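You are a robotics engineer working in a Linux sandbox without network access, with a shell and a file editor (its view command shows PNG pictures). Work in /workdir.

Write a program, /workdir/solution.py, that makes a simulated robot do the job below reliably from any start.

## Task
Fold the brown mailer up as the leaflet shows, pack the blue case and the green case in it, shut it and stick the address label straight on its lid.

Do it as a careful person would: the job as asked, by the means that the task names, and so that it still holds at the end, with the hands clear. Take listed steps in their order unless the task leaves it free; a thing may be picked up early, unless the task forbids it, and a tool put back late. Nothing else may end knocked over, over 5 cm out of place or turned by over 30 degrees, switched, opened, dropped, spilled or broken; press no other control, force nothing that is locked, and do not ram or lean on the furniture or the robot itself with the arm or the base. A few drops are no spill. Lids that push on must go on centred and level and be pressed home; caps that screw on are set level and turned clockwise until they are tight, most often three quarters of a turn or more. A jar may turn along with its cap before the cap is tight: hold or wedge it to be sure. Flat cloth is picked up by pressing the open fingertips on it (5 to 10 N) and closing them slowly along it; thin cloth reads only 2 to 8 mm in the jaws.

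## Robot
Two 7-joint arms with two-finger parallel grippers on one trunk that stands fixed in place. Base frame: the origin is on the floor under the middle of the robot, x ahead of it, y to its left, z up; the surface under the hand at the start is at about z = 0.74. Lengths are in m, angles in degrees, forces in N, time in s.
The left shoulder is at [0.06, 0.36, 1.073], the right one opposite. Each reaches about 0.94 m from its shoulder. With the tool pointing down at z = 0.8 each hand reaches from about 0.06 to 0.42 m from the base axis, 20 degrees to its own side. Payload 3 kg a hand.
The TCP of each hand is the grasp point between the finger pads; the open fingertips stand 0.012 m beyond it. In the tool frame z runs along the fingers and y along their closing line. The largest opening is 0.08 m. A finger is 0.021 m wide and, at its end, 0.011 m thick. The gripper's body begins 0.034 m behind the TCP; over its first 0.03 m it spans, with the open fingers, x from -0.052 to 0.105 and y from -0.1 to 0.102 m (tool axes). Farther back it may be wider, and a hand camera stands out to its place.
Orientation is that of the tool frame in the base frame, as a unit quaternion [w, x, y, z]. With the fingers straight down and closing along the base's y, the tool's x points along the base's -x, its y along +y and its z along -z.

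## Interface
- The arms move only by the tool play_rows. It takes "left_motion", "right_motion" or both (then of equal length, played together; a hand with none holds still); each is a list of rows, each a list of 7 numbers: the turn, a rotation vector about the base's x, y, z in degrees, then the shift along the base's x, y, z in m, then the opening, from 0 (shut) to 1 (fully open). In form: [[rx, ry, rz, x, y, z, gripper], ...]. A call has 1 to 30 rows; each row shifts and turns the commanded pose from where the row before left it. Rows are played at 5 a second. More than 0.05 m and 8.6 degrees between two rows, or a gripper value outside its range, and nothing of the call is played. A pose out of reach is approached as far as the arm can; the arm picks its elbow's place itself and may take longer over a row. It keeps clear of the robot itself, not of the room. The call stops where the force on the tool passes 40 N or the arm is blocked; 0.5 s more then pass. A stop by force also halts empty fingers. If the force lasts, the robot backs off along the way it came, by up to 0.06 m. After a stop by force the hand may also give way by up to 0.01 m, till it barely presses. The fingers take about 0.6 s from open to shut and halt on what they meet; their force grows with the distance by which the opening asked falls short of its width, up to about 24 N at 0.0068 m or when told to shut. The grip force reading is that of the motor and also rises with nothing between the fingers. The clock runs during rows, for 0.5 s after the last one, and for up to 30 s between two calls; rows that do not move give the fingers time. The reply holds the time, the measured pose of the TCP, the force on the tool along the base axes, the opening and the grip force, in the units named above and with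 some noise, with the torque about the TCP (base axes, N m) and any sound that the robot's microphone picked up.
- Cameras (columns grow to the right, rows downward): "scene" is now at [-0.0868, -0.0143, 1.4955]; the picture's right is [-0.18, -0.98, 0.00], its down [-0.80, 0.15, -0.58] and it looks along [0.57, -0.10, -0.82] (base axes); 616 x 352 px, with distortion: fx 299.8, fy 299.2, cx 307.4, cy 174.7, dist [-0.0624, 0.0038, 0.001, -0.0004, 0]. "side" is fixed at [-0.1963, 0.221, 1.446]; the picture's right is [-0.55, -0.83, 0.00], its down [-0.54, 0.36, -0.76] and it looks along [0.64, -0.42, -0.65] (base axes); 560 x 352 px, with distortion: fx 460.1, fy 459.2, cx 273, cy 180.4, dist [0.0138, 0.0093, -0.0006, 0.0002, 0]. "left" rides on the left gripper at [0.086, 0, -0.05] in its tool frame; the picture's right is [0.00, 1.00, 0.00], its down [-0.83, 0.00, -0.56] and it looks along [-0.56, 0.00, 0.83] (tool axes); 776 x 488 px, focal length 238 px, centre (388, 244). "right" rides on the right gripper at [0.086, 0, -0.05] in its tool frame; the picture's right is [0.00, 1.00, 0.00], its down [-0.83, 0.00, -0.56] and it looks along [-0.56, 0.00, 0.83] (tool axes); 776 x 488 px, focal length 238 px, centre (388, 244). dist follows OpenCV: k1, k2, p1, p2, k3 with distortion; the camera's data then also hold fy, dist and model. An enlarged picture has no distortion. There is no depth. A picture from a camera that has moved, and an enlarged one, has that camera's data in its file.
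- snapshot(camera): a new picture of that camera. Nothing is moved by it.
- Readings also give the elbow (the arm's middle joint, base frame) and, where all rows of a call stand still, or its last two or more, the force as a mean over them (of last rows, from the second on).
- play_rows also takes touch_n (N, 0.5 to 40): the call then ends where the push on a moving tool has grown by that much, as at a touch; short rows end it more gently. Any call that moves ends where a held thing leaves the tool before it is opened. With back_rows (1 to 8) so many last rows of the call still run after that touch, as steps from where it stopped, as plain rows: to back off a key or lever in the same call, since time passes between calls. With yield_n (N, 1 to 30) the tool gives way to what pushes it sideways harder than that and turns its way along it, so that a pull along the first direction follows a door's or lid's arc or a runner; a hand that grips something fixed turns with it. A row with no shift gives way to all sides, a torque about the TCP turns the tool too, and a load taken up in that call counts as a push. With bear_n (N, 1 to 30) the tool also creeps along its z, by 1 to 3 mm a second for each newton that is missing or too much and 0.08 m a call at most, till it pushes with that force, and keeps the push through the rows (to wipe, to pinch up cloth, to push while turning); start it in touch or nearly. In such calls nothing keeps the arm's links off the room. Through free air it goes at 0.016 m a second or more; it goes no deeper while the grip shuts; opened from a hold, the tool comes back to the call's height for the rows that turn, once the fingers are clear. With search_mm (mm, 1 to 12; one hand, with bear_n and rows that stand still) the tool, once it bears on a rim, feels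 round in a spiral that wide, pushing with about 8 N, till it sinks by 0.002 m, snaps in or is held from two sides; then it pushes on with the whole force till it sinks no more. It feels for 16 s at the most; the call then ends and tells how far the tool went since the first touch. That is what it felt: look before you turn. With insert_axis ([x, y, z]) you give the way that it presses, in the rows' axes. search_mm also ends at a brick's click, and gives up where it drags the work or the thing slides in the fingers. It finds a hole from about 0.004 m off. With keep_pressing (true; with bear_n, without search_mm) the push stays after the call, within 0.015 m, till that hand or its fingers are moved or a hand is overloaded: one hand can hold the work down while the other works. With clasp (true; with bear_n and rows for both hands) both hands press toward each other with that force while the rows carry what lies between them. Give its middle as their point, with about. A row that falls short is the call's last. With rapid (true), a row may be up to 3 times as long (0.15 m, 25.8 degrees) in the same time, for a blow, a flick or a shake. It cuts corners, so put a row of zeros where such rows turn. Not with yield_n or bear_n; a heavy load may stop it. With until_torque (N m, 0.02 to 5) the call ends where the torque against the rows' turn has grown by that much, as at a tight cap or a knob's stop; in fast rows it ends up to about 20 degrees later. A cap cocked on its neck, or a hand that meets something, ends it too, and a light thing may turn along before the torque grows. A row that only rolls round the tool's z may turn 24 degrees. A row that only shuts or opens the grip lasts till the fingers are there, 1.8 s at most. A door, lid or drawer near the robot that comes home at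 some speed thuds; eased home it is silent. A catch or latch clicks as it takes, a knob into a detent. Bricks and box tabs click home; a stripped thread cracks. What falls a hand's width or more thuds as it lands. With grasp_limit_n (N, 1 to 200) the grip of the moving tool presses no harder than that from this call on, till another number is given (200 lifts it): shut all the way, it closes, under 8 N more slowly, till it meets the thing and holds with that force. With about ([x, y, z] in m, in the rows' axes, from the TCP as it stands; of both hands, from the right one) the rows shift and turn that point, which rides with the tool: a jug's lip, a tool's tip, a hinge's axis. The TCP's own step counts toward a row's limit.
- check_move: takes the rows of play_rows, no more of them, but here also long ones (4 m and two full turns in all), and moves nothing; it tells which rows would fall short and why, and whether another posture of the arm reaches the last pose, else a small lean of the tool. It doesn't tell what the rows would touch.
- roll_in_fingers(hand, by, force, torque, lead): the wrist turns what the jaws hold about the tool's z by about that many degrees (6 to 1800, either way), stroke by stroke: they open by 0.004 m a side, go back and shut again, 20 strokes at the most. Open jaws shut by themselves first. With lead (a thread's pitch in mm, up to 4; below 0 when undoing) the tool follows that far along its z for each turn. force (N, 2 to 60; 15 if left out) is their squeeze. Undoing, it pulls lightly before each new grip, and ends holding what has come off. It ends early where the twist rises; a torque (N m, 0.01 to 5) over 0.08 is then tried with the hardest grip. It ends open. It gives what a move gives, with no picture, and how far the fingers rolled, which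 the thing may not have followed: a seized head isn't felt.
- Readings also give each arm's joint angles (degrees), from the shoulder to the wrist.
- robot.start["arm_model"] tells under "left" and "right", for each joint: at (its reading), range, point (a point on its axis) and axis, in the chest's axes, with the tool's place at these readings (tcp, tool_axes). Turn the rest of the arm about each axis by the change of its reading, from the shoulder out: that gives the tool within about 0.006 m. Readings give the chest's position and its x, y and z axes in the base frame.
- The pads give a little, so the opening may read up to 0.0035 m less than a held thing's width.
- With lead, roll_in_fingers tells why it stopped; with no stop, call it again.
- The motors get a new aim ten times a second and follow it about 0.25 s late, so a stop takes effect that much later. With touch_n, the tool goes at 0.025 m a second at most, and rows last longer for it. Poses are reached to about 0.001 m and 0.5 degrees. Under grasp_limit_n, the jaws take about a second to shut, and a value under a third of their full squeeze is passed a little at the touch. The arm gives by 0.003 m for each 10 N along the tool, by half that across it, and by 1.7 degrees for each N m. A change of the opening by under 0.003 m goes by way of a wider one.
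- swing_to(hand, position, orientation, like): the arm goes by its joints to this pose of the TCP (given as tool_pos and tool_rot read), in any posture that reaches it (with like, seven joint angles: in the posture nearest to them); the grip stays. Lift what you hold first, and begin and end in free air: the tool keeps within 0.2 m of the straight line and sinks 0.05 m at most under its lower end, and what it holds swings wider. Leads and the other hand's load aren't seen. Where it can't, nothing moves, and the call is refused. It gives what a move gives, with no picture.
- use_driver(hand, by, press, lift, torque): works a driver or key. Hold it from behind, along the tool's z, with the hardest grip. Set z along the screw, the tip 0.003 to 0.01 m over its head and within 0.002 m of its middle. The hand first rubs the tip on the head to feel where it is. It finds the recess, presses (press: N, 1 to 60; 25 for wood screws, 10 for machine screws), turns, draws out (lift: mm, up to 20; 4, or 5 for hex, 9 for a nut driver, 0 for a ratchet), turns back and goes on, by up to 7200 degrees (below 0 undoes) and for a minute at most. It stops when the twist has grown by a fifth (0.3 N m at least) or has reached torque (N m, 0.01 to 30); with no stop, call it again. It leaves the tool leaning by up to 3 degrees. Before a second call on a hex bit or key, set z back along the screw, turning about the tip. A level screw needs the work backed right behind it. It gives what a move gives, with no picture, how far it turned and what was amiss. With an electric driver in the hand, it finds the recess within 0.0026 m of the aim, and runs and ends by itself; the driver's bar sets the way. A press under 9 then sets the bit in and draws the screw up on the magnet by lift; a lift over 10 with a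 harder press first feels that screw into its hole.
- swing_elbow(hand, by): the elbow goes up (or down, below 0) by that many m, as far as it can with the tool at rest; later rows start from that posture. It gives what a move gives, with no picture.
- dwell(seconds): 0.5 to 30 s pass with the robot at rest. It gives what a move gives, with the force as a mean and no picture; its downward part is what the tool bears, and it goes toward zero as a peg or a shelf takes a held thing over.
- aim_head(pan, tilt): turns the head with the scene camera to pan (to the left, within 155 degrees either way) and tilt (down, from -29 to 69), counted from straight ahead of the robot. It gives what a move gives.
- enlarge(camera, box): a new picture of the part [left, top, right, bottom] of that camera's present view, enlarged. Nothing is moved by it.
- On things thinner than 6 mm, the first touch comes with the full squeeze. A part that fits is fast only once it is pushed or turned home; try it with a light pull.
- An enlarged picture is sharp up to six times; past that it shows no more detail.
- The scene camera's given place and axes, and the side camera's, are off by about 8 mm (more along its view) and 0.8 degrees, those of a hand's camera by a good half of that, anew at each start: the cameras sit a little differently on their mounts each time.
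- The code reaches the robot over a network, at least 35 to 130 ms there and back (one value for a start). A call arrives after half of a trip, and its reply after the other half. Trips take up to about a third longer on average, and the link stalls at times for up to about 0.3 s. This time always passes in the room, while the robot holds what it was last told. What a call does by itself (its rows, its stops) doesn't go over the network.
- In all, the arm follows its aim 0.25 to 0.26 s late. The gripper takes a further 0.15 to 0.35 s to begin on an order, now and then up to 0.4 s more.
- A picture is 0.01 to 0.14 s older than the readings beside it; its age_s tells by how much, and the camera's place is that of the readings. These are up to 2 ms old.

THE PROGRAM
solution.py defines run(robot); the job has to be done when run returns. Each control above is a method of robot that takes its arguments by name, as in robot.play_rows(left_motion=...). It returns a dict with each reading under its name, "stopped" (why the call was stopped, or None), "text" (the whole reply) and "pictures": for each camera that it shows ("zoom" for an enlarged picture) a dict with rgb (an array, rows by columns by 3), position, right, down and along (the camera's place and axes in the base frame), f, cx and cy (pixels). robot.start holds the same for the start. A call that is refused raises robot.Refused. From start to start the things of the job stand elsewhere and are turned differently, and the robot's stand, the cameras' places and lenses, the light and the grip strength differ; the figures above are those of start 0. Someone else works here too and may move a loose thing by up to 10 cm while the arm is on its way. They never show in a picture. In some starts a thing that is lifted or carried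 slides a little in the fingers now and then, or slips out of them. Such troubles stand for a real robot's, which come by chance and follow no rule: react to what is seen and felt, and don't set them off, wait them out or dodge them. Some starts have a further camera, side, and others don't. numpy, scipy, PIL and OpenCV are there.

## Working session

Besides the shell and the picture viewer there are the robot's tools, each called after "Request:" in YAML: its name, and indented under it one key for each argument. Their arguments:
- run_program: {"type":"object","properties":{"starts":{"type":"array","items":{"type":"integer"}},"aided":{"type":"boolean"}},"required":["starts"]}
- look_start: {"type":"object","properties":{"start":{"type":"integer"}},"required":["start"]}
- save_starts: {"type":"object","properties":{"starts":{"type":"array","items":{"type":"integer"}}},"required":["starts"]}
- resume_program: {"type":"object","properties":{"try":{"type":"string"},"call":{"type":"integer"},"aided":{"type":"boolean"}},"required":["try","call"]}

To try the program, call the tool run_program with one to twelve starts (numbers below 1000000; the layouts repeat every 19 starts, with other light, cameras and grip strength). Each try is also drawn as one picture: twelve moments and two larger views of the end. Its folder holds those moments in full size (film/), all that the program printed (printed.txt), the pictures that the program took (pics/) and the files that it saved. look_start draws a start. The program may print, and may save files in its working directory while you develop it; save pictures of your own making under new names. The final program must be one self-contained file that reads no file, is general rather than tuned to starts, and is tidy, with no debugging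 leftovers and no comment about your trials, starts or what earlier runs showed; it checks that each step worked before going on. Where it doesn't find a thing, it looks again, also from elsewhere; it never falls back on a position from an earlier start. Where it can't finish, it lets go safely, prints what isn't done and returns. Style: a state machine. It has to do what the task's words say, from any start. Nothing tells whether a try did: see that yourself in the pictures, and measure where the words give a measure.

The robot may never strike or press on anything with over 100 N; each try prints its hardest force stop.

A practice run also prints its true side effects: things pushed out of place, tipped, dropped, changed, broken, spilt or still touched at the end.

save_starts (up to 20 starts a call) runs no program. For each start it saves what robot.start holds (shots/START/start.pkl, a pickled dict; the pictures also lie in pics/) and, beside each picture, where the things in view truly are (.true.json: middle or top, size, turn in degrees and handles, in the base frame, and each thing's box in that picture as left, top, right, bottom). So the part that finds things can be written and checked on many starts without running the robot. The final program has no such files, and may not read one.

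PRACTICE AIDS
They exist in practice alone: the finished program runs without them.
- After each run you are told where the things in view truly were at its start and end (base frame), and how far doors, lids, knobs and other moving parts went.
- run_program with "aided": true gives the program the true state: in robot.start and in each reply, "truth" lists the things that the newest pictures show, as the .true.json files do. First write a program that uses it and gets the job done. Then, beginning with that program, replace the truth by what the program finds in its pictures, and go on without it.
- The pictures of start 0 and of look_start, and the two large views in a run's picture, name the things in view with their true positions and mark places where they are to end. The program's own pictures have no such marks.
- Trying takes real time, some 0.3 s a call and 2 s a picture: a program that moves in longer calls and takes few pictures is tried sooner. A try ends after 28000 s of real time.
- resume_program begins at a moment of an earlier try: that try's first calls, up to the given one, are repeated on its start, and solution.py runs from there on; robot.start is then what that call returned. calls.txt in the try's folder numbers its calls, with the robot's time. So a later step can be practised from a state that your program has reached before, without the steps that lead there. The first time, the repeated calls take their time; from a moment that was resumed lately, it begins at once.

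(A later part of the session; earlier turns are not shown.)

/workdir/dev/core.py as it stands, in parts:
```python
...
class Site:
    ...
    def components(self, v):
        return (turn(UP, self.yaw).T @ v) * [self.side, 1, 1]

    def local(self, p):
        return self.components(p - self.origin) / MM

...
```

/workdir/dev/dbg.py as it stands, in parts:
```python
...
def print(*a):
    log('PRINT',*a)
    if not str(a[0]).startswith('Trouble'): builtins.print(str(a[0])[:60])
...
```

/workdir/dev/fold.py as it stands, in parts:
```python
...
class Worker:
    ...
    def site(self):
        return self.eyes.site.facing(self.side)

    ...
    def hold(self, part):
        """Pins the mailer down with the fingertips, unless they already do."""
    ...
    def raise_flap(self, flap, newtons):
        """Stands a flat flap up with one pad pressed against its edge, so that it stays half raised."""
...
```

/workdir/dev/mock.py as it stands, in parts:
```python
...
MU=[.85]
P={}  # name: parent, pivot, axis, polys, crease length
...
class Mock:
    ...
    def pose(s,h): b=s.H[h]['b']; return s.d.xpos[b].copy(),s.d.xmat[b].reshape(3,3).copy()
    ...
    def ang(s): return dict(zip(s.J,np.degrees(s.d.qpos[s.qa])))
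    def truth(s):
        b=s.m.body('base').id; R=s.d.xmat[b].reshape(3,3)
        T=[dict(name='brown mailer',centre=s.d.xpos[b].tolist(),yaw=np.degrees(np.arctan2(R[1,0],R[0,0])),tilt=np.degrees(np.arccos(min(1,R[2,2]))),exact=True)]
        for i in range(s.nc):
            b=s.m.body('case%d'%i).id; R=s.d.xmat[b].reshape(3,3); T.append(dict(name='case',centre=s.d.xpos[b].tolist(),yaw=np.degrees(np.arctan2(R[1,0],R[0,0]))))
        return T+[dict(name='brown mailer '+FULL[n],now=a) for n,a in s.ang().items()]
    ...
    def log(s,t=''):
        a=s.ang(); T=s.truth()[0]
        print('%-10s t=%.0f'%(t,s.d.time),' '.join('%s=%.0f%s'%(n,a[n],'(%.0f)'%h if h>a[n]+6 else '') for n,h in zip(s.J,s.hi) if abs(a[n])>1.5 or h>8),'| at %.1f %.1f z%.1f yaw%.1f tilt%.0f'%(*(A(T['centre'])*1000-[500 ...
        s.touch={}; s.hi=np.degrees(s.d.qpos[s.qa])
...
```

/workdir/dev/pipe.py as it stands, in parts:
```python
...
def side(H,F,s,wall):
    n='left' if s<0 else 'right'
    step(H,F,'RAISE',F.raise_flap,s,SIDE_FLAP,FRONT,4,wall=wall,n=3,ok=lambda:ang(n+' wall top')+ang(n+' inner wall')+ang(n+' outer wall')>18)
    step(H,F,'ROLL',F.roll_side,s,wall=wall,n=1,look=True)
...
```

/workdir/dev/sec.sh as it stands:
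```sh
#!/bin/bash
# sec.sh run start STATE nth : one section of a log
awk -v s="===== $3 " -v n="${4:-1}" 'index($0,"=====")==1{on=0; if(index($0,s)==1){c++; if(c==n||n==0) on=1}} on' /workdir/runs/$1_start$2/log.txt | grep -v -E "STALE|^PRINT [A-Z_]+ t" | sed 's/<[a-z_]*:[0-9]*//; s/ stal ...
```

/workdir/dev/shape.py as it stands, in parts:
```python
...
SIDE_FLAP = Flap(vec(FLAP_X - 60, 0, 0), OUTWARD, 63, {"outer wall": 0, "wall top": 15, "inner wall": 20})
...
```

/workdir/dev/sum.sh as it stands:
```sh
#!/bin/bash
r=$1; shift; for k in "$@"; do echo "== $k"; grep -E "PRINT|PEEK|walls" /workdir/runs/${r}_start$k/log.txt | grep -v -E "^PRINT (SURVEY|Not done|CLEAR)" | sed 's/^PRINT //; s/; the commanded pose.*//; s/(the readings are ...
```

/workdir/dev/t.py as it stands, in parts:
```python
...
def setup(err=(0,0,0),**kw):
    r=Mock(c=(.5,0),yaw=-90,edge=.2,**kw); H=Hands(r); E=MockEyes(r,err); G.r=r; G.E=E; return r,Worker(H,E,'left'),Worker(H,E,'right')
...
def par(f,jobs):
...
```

```bash
cd /workdir/dev; ./sec.sh 066 13 LEFT_FLAP 0 170 | grep -v -E "rise|swing|travel" | head -60; echo; ./sec.sh 066 10 LEFT_FLAP 0 170 | grep -v -E "rise|swing|travel"; ./sec.sh 066 10 RIGHT_FLAP 0 170 | grep -v -E "rise|swing|travel"
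```

```text
===== LEFT_FLAP call 558
   look 75 #564 m0.79 cpu0.4 @515 -106 -96.2 fw=87 bw=70 lid=15 tuck=9 lfe=93 lbe=83 llw=-3 rfe=93 rbe=91 row=91 rwt=92 riw=85 rlw=-3
565 t796 raise_flap:1106 L p[-185    0   32] F[-1  0 -1] w59.9
566 t798 land:1045 L p[-186    0   18] F[0 0 0] w59.9
567 t800 bear:985 L p[-185    0   14] F[0 0 4] w59.9
568 t801 raise_flap:1110 L p[-185    0   14] F[0 0 0] w60.2
569 t803 bear:985 L p[-177    0   16] F[-3  0  1] w60.6
570 t805 bear:985 L p[-177    2   15] F[-5  0 -1] w60.9
571 t807 bear:985 L p[-177    2   14] F[-5  0  3] w60.9
572 t808 bear:985 L p[-177    2   14] F[-3 -1  4] w60.3
573 t812 raise_flap:1127 L p[-173    0   41] F[-4  1  0] w60.3
574 t814 raise_flap:1127 L p[-154    1   56] F[-1  0  0] w60.2
575 t815 raise_flap:1127 L p[-134    0   59] F[0 0 0] w60.2
576 t817 raise_flap:1132 L p[-113    1   66] F[0 0 0] w60.2
577 t818 raise_flap:1133 L p[-150    0   83] F[0 0 0] w60.2
   look 76 #580 m0.79 cpu0.4 @514 -107 -96.1 fw=85 bw=70 lid=15 tuck=9 lfe=94 lbe=82 llw=-3 rfe=93 rbe=91 row=91 rwt=92 riw=85 rlw=-3
PRINT Trouble raising the left side: the side flap did not stay up
581 t820 draw_off:1041 L p[-151    1   82] F[ 1 -1  0] w68.2
582 t822 draw_off:1041 L p[-156    2  133] F[0 0 0] w68.2
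583 t824 draw_off:1041 L p[-155    1  162] F[0 0 0] w68.2
===== LEFT_FLAP call 583
584 t825 approach:1024 L p[-188    2   59] F[ 1 -1  0] w60.4
   look 77 #587 m0.80 cpu0.4 @515 -107 -96.1 fw=85 bw=71 lid=14 tuck=9 lfe=94 lbe=81 llw=-3 rfe=93 rbe=91 row=91 rwt=92 riw=85 rlw=-3
588 t827 raise_flap:1106 L p[-185    0   30] F[0 0 1] w60.4
589 t829 land:1045 L p[-186    2   16] F[0 0 0] w60.4
590 t830 bear:985 L p[-186    3   14] F[ 0 -1  4] w60.1
591 t832 raise_flap:1110 L p[-186    2   15] F[1 0 0] w60.3
592 t834 bear:985 L p[-177    1   16] F[-4  0 -1] w60.5
593 t836 bear:985 L p[-177    1   16] F[-4  0  1] w60.5
594 t837 bear:985 L p[-177    1   16] F[-4 -1  4] w60.3
595 t839 bear:985 L p[-177    1   16] F[-4  0  6] w60.6
596 t842 raise_flap:1127 L p[-171    1   43] F[-5  1  0] w60.7
597 t844 raise_flap:1127 L p[-156    1   56] F[0 1 0] w60.0
598 t846 raise_flap:1127 L p[-133    2   59] F[0 0 0] w60.0
599 t847 raise_flap:1130 L p[-148    0   84] F[-1 -1 -1] w60.0
   look 78 #602 m0.81 cpu0.5 @515 -108 -96.2 fw=85 bw=71 lid=14 tuck=10 lfe=94 lbe=80 llw=-3 rfe=93 rbe=91 row=91 rwt=92 riw=85 rlw=-3
PRINT Trouble raising the left side: the side flap did not stay up
603 t849 draw_off:1041 L p[-148    0   85] F[0 0 0] w68.4
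604 t851 draw_off:1041 L p[-151    0  134] F[0 0 0] w68.4
605 t852 draw_off:1041 L p[-151   -1  164] F[-1 -1 -1] w68.4
===== LEFT_FLAP call 605
606 t854 approach:1024 L p[-184    3   60] F[ 0 -1  0] w60.5
   look 79 #609 m0.81 cpu0.4 @515 -108 -96.2 fw=84 bw=71 lid=14 tuck=10 lfe=94 lbe=80 llw=-3 rfe=93 rbe=91 row=92 rwt=92 riw=85 rlw=-3
610 t856 raise_flap:1106 L p[-185    1   33] F[0 0 0] w60.5
611 t858 land:1045 L p[-185    1   18] F[0 1 1] w60.5
612 t860 bear:985 L p[-184    1   15] F[-1 -1  3] w60.5
613 t861 raise_flap:1110 L p[-184    0   15] F[0 1 0] w60.5
614 t863 bear:985 L p[-178    2   16] F[-4  1  0] w60.4
615 t865 bear:985 L p[-178    2   16] F[-4  1  0] w60.4
616 t866 bear:985 L p[-178    2   15] F[-5 -1  4] w60.7
617 t868 bear:985 L p[-178    2   15] F[-5 -1  4] w60.7
618 t871 raise_flap:1127 L p[-173    2   43] F[-4  1  1] w60.6
619 t873 raise_flap:1127 L p[-154    1   55] F[-1  0  0] w60.4
620 t875 raise_flap:1127 L p[-133    1   59] F[0 0 0] w60.4
621 t876 raise_flap:1132 L p[-110    0   64] F[0 0 0] w60.4
622 t878 raise_flap:1133 L p[-149    1   80] F[ 0  0 -1] w60.4
   look 80 #625 m0.80 cpu0.4 @514 -108 -96.3 fw=85 bw=71 lid=14 tuck=10 lfe=94 lbe=79 llw=-3 rfe=93 rbe=91 row=92 rwt=92 riw=85 rlw=-4
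PRINT Trouble raising the left side: the side flap did not stay up
626 t880 draw_off:1041 L p[-149    3   81] F[1 1 0] w68.0
627 t882 draw_off:1041 L p[-153    1  130] F[ 0 -1  0] w68.0

===== LEFT_FLAP call 474
   look 65 #480 m0.79 cpu0.4 @483 -36 -87.4 fw=87 bw=84 lid=6 tuck=44 lfe=93 lbe=94 llw=-3 rfe=92 rbe=89 row=89 rwt=95 riw=85
481 t648 raise_flap:1106 L p[-185    1   33] F[ 0 -1  1] w59.9
482 t650 land:1045 L p[-186   -1   18] F[-1  0  1] w59.9
483 t652 bear:985 L p[-185    1   14] F[ 0 -1  5] w59.8
484 t653 raise_flap:1110 L p[-185    1   14] F[ 0 -1  0] w59.9
485 t655 bear:985 L p[-177    2   15] F[ 0 -1  0] w59.9
486 t657 bear:985 L p[-177   -1   17] F[-4  0  0] w60.4
487 t658 bear:985 L p[-177   -1   15] F[-4 -1  2] w60.5
488 t660 bear:985 L p[-177   -1   15] F[-3  0  3] w60.3
489 t663 raise_flap:1127 L p[-171    2   44] F[-4  1  0] w60.7
490 t665 raise_flap:1127 L p[-159    0   59] F[ 0 -1  0] w60.2
491 t667 raise_flap:1127 L p[-139    0   66] F[ 1 -1  0] w60.2
492 t668 raise_flap:1132 L p[-118    1   70] F[1 0 0] w60.2
493 t670 raise_flap:1133 L p[-156    1   87] F[0 0 0] w60.2
   look 66 #496 m0.82/0.82 cpu0.6 @485 -38 -88.6 fw=86 bw=85 lid=5 tuck=45 lfe=93 lbe=94 llw=-2 rfe=92 rbe=89 row=90 rwt=95 riw=85 rlw=-3
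PRINT Trouble raising the left side: the side flap did not stay up
497 t672 draw_off:1041 L p[-157   -5   87] F[ 0 -1  1] w67.7
498 t674 draw_off:1041 L p[-162   -6  136] F[0 0 0] w67.7
499 t675 draw_off:1041 L p[-161   -6  167] F[0 0 1] w67.7
===== LEFT_FLAP call 499
500 t676 approach:1024 L p[-185    0   61] F[0 0 0] w60.0
   look 67 #503 m0.82 cpu0.5 @484 -38 -88.6 fw=87 bw=84 lid=5 tuck=45 lfe=93 lbe=95 lwt=2 llw=-3 rfe=92 rbe=89 row=90 rwt=95 riw=85 rlw=-3
504 t678 raise_flap:1106 L p[-187    0   32] F[ 0 -1  0] w60.0
505 t680 land:1045 L p[-186   -1   18] F[-1 -1  0] w60.0
506 t682 bear:985 L p[-186    0   15] F[-1  0  5] w60.0
507 t682 raise_flap:1110 L p[-186    0   15] F[ 0 -1  1] w59.7
508 t684 bear:985 L p[-180   -2   16] F[ 0 -1  0] w59.8
509 t686 bear:985 L p[-176   -1   16] F[-5  0 -1] w60.3
510 t688 bear:985 L p[-176   -1   16] F[-5  0  0] w60.9
511 t690 bear:985 L p[-176   -1   15] F[-4 -2  4] w60.7
512 t692 bear:985 L p[-176   -1   15] F[-5 -2  6] w61.0
513 t695 raise_flap:1127 L p[-171   -1   43] F[-3 -1  0] w60.2
514 t697 raise_flap:1127 L p[-159    0   59] F[-4  0  2] w60.2
515 t698 raise_flap:1127 L p[-140   -1   70] F[-1  0  1] w60.2
516 t700 raise_flap:1132 L p[-119   -2   73] F[-2 -1 -1] w60.1
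517 t701 raise_flap:1133 L p[-158   -1   89] F[ 0  0 -1] w59.7
   look 68 #520 m0.81 cpu0.3 @485 -39 -88.6 fw=85 bw=85 lid=4 tuck=46 lfe=93 lbe=95 lwt=14 liw=18 llw=-2 rfe=92 rbe=89 row=90 rwt=95 riw=85 rlw=-3 TRUE liw:3.5 lwt:29.4
===== RIGHT_FLAP call 340
   look 49 #346 m0.91 cpu0.2 @487 39 -89.0 fw=86 bw=83 lid=6 tuck=43 lfe=-16 lbe=-12 rfe=92 rbe=89
347 t462 raise_flap:1106 R p[186  -2  33] F[ 1  0 -1] w59.6
348 t464 land:1045 R p[186   0  17] F[ 0 -1  0] w59.6
349 t465 bear:985 R p[186   0  15] F[ 0 -1  4] w59.4
350 t466 raise_flap:1110 R p[186   0  15] F[1 1 2] w59.7
351 t468 bear:985 R p[183   1  15] F[3 1 2] w59.9
352 t470 bear:985 R p[183   2  15] F[1 0 2] w60.0
353 t472 bear:985 R p[181   1  15] F[2 0 2] w60.0
354 t473 bear:985 R p[180   0  14] F[3 0 3] w59.9
355 t477 raise_flap:1127 R p[174   1  42] F[4 0 0] w60.1
356 t479 raise_flap:1127 R p[162   0  60] F[ 3 -2  2] w60.1
357 t480 raise_flap:1127 R p[145   1  71] F[ 2 -1  1] w59.9
358 t482 raise_flap:1132 R p[123   0  77] F[0 0 0] w59.9
359 t483 raise_flap:1133 R p[163   0  92] F[-1  0  0] w59.3
   look 50 #362 m0.91 cpu0.2 @487 39 -89.1 fw=84 bw=82 lid=5 tuck=43 lfe=-16 lbe=-12 rfe=92 rbe=89 rwt=15 riw=19 TRUE riw:2.9 rwt:28.7
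```

```bash
cd /workdir/dev; cat > t8.py <<'E'
from t import *
import mock,t
def go(side,N,gain=1,mu=.85):
    mock.MU[0]=mu
    if side=='L':
        r,L,R=setup((0,0,0),sets=dict(fw=76,bw=76,lid=5,rfe=88,lfe=92,rbe=88,lbe=92,row=47,rwt=47,riw=58),now=dict(fw=88,bw=88,row=89.5,rwt=90,riw=90.5),gain=gain); W,H,part=L,R,'wall'
    else:
        r,L,R=setup((0,0,0),sets=dict(fw=86,bw=82,lid=5,rfe=92,rbe=92),gain=gain,dahl=0); W,H,part=R,L,'flap'
    with contextlib.redirect_stdout(io.StringIO()): H.hold(part); r.log('held')
    rows=[]; st=r.step; p=side.lower()
    def step(T,fn=None):
        st(T,fn); a=r.ang(); h=r.H[W.hand]; P=W.site.local(r.pose(W.hand)[0]); F=W.site.components(h['F'])
        if 15<P[2]<80 and P[0]<179 and (not rows or P[2]-rows[-1][1]>4): rows.append((P[0],P[2],F[0],F[2],a[p+'ow'],a[p+'wt'],a[p+'iw'],r.truth()[0]['tilt']))
    r.step=step
    W.raise_flap(SIDE_FLAP,N); print(np.array(rows)); r.log('end')
if __name__=='__main__': par(go,eval(sys.argv[1]))
E
python t8.py "[('L',4),('R',4)]"
```

```text
('L', 4)
[[177.4  15.2   4.   -0.1  -0.3   0.3   0.3   0.1]
 [177.2  19.4   4.2   0.1  -0.3   2.2   2.3   0.1]
 [176.7  23.8   4.3   0.4  -0.3   4.1   4.5   0.1]
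 [175.9  28.1   4.3   0.5  -0.3   6.    6.6   0.1]
 [174.8  32.5   4.4   0.8  -0.3   8.    8.8   0.1]
 [173.3  36.9   4.3   1.1  -0.3  10.   11.    0.1]
 [170.7  43.    4.1   1.4  -0.3  13.2  13.9   0.1]
 [168.3  47.2   4.1   1.6  -0.3  14.7  16.9   0.1]
 [165.5  51.6   4.    1.9  -0.3  16.9  19.5   0.1]
 [162.2  55.8   3.8   2.1  -0.3  18.9  22.5   0.1]
 [158.4  59.9   3.8   2.2  -0.3  20.4  26.    0.1]
 [153.5  64.3   3.6   2.8  -0.3  22.4  30.2   0.1]
 [147.5  68.6   3.3   3.1  -0.3  25.2  34.2   0.1]
 [139.4  72.8   3.5   4.4  -0.3  26.8  41.2   0.1]
 [128.3  76.9   9.8   6.8  -1.7  27.7  52.6   0.5]]
end        t=35 fw=87 bw=87 lid=4 rfe=90 rbe=90 row=89 rwt=92 riw=87 rw=-2 lfe=92 lbe=92 lwt=7(30) liw=20(53) | at -0.5 2.8 z0.1 yaw1.7 tilt0 latch | Rfin-rwt:18 Rbod-rw:5 Lfin-table:3 Lpad-liw:6 Lfin-liw:6 Lblo-lw:11
('R', 4)
[[177.7  15.    4.   -0.1   0.1   0.1   0.1   0.1]
 [177.5  19.    4.2   0.1  -0.1   1.9   2.1   0.1]
 [177.1  23.3   4.3   0.4  -0.    3.8   4.1   0.1]
 [176.4  27.5   4.3   0.5  -0.1   5.7   6.2   0.1]
 [175.3  31.8   4.4   0.8  -0.1   7.6   8.3   0.1]
 [173.9  36.3   4.4   1.1  -0.    9.6  10.5   0.1]
 [172.2  40.6   4.4   1.3   0.   11.6  12.7   0.1]
 [170.2  44.6   4.4   1.4   0.   13.7  14.7   0.1]
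 [167.7  48.9   4.2   1.8  -0.1  15.3  17.8   0.1]
 [164.7  53.3   4.    2.   -0.   17.5  20.4   0.1]
 [161.3  57.4   3.8   2.3   0.1  19.2  23.7   0.1]
 [156.9  61.8   3.7   2.5  -0.   21.1  27.7   0.1]
 [151.8  66.    3.5   3.    0.1  23.2  31.6   0.1]
 [145.7  70.1   3.2   3.3  -0.1  26.2  35.5   0. ]
 [136.1  74.3   3.4   5.4   0.   25.7  46.1   0.1]
 [154.9  78.6   0.9  -1.2  -0.    5.9  24.    0.1]]
end        t=35 fw=83 bw=79 lid=4 rfe=88 rbe=88 rwt=6(27) riw=24(60) | at -0.2 0.4 z0.1 yaw-0.0 tilt0  | Lfin-lwt:12 Rfin-table:3 Rpad-riw:3 Rfin-riw:4
```

```bash
cd /workdir/runs; grep -B4 -h "meet" 066_start*/log.txt | grep -v PRINT | cut -c1-260 | head -40; echo; grep -h -E "drag.*(passed|blocked)" 066_start*/log.txt | cut -c1-250 | head -8; ../dev/sec.sh 066 4 ARRANGE 1 200 | head -24
```

```text
76 t97 approach:1024<drag:1538 R p[ -8 -76 107] F[0 1 0] w0.1
77 t99 rise:1008<fly_over:1014 L p[186 392 281] F[0 0 0] w0.0
78 t101 swing:233<fly_over:1015 L p[ 55 185 251] F[1 0 1] w0.0 q[ 18  -4  14 135   1  48 -59]
79 t102 swing:234<fly_over:1015 L p[  5 135 252] F[-1  0  0] w0.0
80 t103 travel:1019<approach:1026 L p[  5 136 223] F[0 0 0] w0.0 left hand out of reach, approached as far as the arm can: row 1 (row 1: the arm would meet the other arm; short by 0.008 m and 0.0 degrees)
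--
   look 19 #100 m0.96 cpu0.3 @491 -145 84.9 
101 t131 approach:1024<drag:1538 R p[-79 -40 106] F[ 0 -1 -1] w0.1
102 t133 rise:1008<fly_over:1014 L p[477 104 281] F[0 0 0] w0.1
103 t136 swing:233<fly_over:1015 L p[144 111 254] F[0 0 0] w0.1 q[ 16  -6  31 137   4  48 -46]
104 t137 swing:234<fly_over:1015 L p[ 90 104 253] F[ 0  1 -1] w0.1 left hand out of reach, approached as far as the arm can: row 2 (row 2: the arm would meet the other arm; short by 0.013 m and 0.0 degrees)
--
85 t100 travel:1019<approach:1026 R p[-10 -73 106] F[0 1 0] w0.1
86 t103 rise:1008<fly_over:1014 L p[248 182 257] F[-1  1  1] w0.0
87 t105 swing:233<fly_over:1015 L p[ 63 184 253] F[1 0 0] w0.0 q[ 21   0   9 131   0  49 -60]
88 t106 swing:234<fly_over:1015 L p[ 13 133 252] F[1 0 1] w0.0
89 t108 travel:1019<approach:1026 L p[ 12 136 215] F[0 0 0] w0.0 left hand out of reach, approached as far as the arm can: row 2 (row 2: the arm would meet the other arm; short by 0.037 m and 0.0 degrees)
--
96 t122 travel:1019<approach:1026 L p[-61 -83  62] F[-1  0  0] w59.8
   look 18 #99 m0.95 cpu0.2 @286 -41 -89.6  TRUE e[ 0.  -2.6  0.4]
100 t123 raise_flap:1106<raise_front:1792 L p[-59 -82  32] F[-1  0  1] w59.8
101 t124 land:1045<raise_flap:1107 L p[-59 -82  19] F[ 1  0 -1] w59.8
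102 t125 bear:985<land:1046 L p[-60 -81  17] F[0 0 0] w59.8 left hand out of reach, approached as far as the arm can: row 2 (row 2: the arm would meet the robot's body; short by 0.0 m and 0.0 degrees)
--
106 t131 approach:1024<raise_flap:1104 L p[-59 -82  61] F[-1  0  0] w59.9
   look 19 #109 m0.95 cpu0.2 @287 -41 -89.8  TRUE e[ 0.1 -1.9  0.2]
110 t132 raise_flap:1106<raise_front:1792 L p[-60 -82  32] F[ 0 -1  0] w59.9
111 t134 land:1045<raise_flap:1107 L p[-58 -82  18] F[0 0 0] w59.9
112 t135 bear:985<land:1046 L p[-60 -83  17] F[0 0 0] w59.9 left hand out of reach, approached as far as the arm can: row 2 (row 2: the arm would meet the robot's body; short by 0.0 m and 0.0 degrees)
--
   look 15 #76 m0.96 cpu0.3 @430 -140 22.8 
77 t107 approach:1024<drag:1538 R p[ 28 -73 108] F[ 0  0 -1] w0.0
78 t108 rise:1008<fly_over:1014 L p[187 442 282] F[ 0 -1  0] w0.0
79 t111 swing:233<fly_over:1015 L p[ -5 194 252] F[0 0 0] w0.0 q[ 19 -15  29 146   9  48 -49]
80 t112 swing:234<fly_over:1015 L p[-28 140 253] F[-1  0 -1] w0.0 left hand out of reach, approached as far as the arm can: row 2 (row 2: the arm would meet the other arm; short by 0.01 m and 0.0 degrees)

89 t130 drag:1546<arrange:1764 L p[ 43 129  17] F[0 0 1] w0.0 q[ 17  29  16 137 -29  17 -30] R p[-87 -40  14] F[-2 -1  6] w13.8 q[ 37  20   1 159  -7   2 -45] left joints allow a turn about the tool's z of: [200.0, -190.0] right joints allow a turn a
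87 t124 drag:1546<arrange:1764 L p[108 -18  16] F[0 0 1] w14.1 q[ 26  38  11 117 -15  26 -42] R p[-74  86  15] F[-1 -1  1] w0.0 q[  8  42  10 108 -14  31 -62] left joints allow a turn about the tool's z of: [190.0, -190.0] right joints allow a turn a
100 t138 drag:1546<arrange:1764 L p[-89 -21  15] F[ 0 -1  1] w0.0 q[ 16  52  15  91 -18  40 -50] R p[92 83 15] F[0 0 0] w8.4 q[  5  34  15 128 -22  21 -52] left joints allow a turn about the tool's z of: [180.0, -190.0] right joints allow a turn abou
70 t90 drag:1546<arrange:1760 L p[651 112 281] F[ 0  0 -1] w79.8 q[ -9 -28  12 154   7  54 -47] R p[11 31 15] F[-1  0  0] w0.5 q[  2  22   3 152 -12   6 -73] right joints allow a turn about the tool's z of: [250.0, -180.0] stops so far: 1, the hardes
82 t100 drag:1546<arrange:1760 L p[633 114 281] F[0 0 0] w79.8 q[ -9 -28  12 154   7  54 -47] R p[-19  27  14] F[0 2 4] w0.1 q[ -1  22   4 152 -13   6 -74] right joints allow a turn about the tool's z of: [250.0, -170.0] stops so far: 2, the hardest 
154 t188 drag:1546<arrange:1760 L p[-384  126  282] F[0 0 0] w79.9 q[ -8 -28  11 154   6  54 -47] R p[20 13 14] F[ 0 -1  0] w0.2 q[ 26  23  15 152 -44   8  -6] right joints allow a turn about the tool's z of: [210.0, -220.0] stops so far: 1, the hard
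166 t198 drag:1546<arrange:1760 L p[-381  127  282] F[1 0 0] w79.9 q[ -8 -28  11 154   6  54 -47] R p[20 15 15] F[-1  0  1] w0.2 q[ 21  24  19 151 -49  10  -3] right joints allow a turn about the tool's z of: [210.0, -220.0] stops so far: 2, the hard
178 t207 drag:1546<arrange:1760 L p[-378  125  282] F[0 0 0] w79.9 q[ -8 -28  11 154   6  54 -47] R p[22 13 15] F[ 0 -1  2] w0.2 q[ 19  24  21 150 -51  11  -1] right joints allow a turn about the tool's z of: [210.0, -220.0] stops so far: 3, the hard
===== ARRANGE call 55
   look 13 #58 m0.98 cpu0.3 @342 -55 -112.7 
59 t67 rise:1008 R p[230 190 283] F[0 0 0] w0.1
60 t69 swing:233 R p[105  45 253] F[ 0  0 -1] w0.1 q[ 14 -32  21 161  14  51 -67]
61 t71 travel:1019 R p[105  45 107] F[0 0 0] w0.1 q[  8  -5  28 166   7  18 -60]
62 t73 rise:1008 L p[-384  145  251] F[-1  1  0] w0.0
63 t75 swing:233 L p[-103   14  252] F[-1 -1  0] w0.0 q[ 10  -9  34 140   7  48 -51]
64 t77 travel:1019 L p[-103   15  104] F[ 0 -1  0] w0.0
   look 14 #67 m0.94 cpu0.4 @341 -54 -112.8 
68 t78 drag:1542 L p[-105   16   29] F[0 0 0] w0.0 R p[104  47  31] F[0 0 0] w0.1
69 t80 drag:1543 L p[-105   14   19] F[1 0 0] w0.0 R p[105  47  18] F[0 0 0] w0.1
70 t82 drag:1544 L p[-104   14   14] F[ 0 -1  3] w0.0 R p[103  48  15] F[1 0 5] w0.1
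71 t89 drag:1546 L p[-91 -67  14] F[-3  2  9] w0.0 R p[92 35 15] F[ 3  0 10] w0.1
72 t91 drag:1546 L p[-84 -99  13] F[-1  2  6] w0.0 R p[85 27 15] F[0 1 5] w0.1
73 t93 drag:1551 L p[-107   -7  102] F[0 1 0] w0.0 R p[ 95  43 103] F[ 0 -1  0] w0.1 q[  3  -3  37 165   5  17 -55]
   look 15 #76 m0.92 cpu0.3 @287 -42 -89.8  TRUE e[ 0.6 -2.2  0.2]
```

```bash
cd /workdir/runs; grep -E "drag.*(passed|blocked)" 066_start*/log.txt | sed 's/\(left\|right\) joints allow a turn about the tool.s z of: \[[^]]*\]//g; s/; the commanded pose.*//; s/q\[[^]]*\]//g' | cut -c1-330 | awk 'NR<=6'; ../dev/sum.sh 066 4 | head -24; grep -h "hardest" 066_start*/printed.txt 2>/dev/null | head -3; ls 066_start4
```

```text
066_start0/log.txt:89 t130 drag:1546<arrange:1764 L p[ 43 129  17] F[0 0 1] w0.0  R p[-87 -40  14] F[-2 -1  6] w13.8    stops so far: 1, the hardest at 40 N stopped in row 26 (right hand): the force on the tool passed its limit at 40 N (the readings are from after the stop)
066_start13/log.txt:87 t124 drag:1546<arrange:1764 L p[108 -18  16] F[0 0 1] w14.1  R p[-74  86  15] F[-1 -1  1] w0.0    stops so far: 1, the hardest at 40 N stopped in row 27 (left hand): the force on the tool passed its limit at 40 N (the readings are from after the stop)
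066_start13/log.txt:100 t138 drag:1546<arrange:1764 L p[-89 -21  15] F[ 0 -1  1] w0.0  R p[92 83 15] F[0 0 0] w8.4    stops so far: 2, the hardest at 40 N stopped in row 8 (right hand): the force on the tool passed its limit at 40 N (the readings are from after the stop)
066_start15/log.txt:70 t90 drag:1546<arrange:1760 L p[651 112 281] F[ 0  0 -1] w79.8  R p[11 31 15] F[-1  0  0] w0.5   stops so far: 1, the hardest at 40 N stopped in row 16 (right hand): the force on the tool passed its limit at 40 N (the readings are from after the stop)
066_start15/log.txt:82 t100 drag:1546<arrange:1760 L p[633 114 281] F[0 0 0] w79.8  R p[-19  27  14] F[0 2 4] w0.1   stops so far: 2, the hardest at 40 N stopped in row 6 (right hand): the force on the tool passed its limit at 40 N (the readings are from after the stop)
066_start4/log.txt:154 t188 drag:1546<arrange:1760 L p[-384  126  282] F[0 0 0] w79.9  R p[20 13 14] F[ 0 -1  0] w0.2   stops so far: 1, the hardest at 40 N stopped in row 3 (right hand): the force on the tool passed its limit at 40 N (the readings are from after the stop)
== 4
ARRANGE t93 #76 @287 -42 -90  TRUE e[ 0.6 -2.2  0.2]
FRONT_FLAP t125 #102 @286 -41 -90  TRUE e[ 0.  -2.6  0.4]
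  ! the left hand was stopped: out of reach
FRONT_FLAP t135 #112 @287 -41 -90  TRUE e[ 0.1 -1.9  0.2]
  ! the left hand was stopped: out of reach
FRONT_FLAP t165 #136 @293 -38 -92 fw=23 
PLACE t273 #266 @316 -7 -92  TRUE e[-0.3 -1.7  0.2]
  ! the blank does not come to its place
PLACE t327 #317 @368 48 -90  
TUCK_FLAP t399 #375 @365 47 -89  
  ! the tuck flap did not stay up
TUCK_FLAP t448 #416 @365 48 -89  
  ! the tuck flap did not stay up
TUCK_FLAP t498 #458 @364 48 -89  
  ! the tuck flap did not stay up
TUCK_FLAP t529 #482 @358 46 -88 tuck=26 
BACK_WALL t598 #531 @357 44 -89 bw=85 lid=7 tuck=1 lbe=-14 rbe=-15 
FRONT_WALL t684 #594 @460 41 -95 fw=82 bw=79 lfe=-14 rfe=-14 
RIGHT_EARS t709 #611 @459 41 -95 rfe=92 
  ! the right  row 3 (right hand):  40 N 
RIGHT_EARS t737 #637 @448 41 -99 bw=71 rfe=97 rbe=92 TRUE rfe:91.0
RIGHT_FLAP t766 #659 @449 41 -99 rwt=14 riw=19 TRUE riw:3.6 rwt:26.7 rfe:91.0
NUDGE t783 #670 @448 41 -99 bw=63 TRUE bw:19.8 tuck:59.3 lbe:-3.3
calls.txt
film
film.png
log.txt
looks.pkl
pics
printed.txt
solution.py
```

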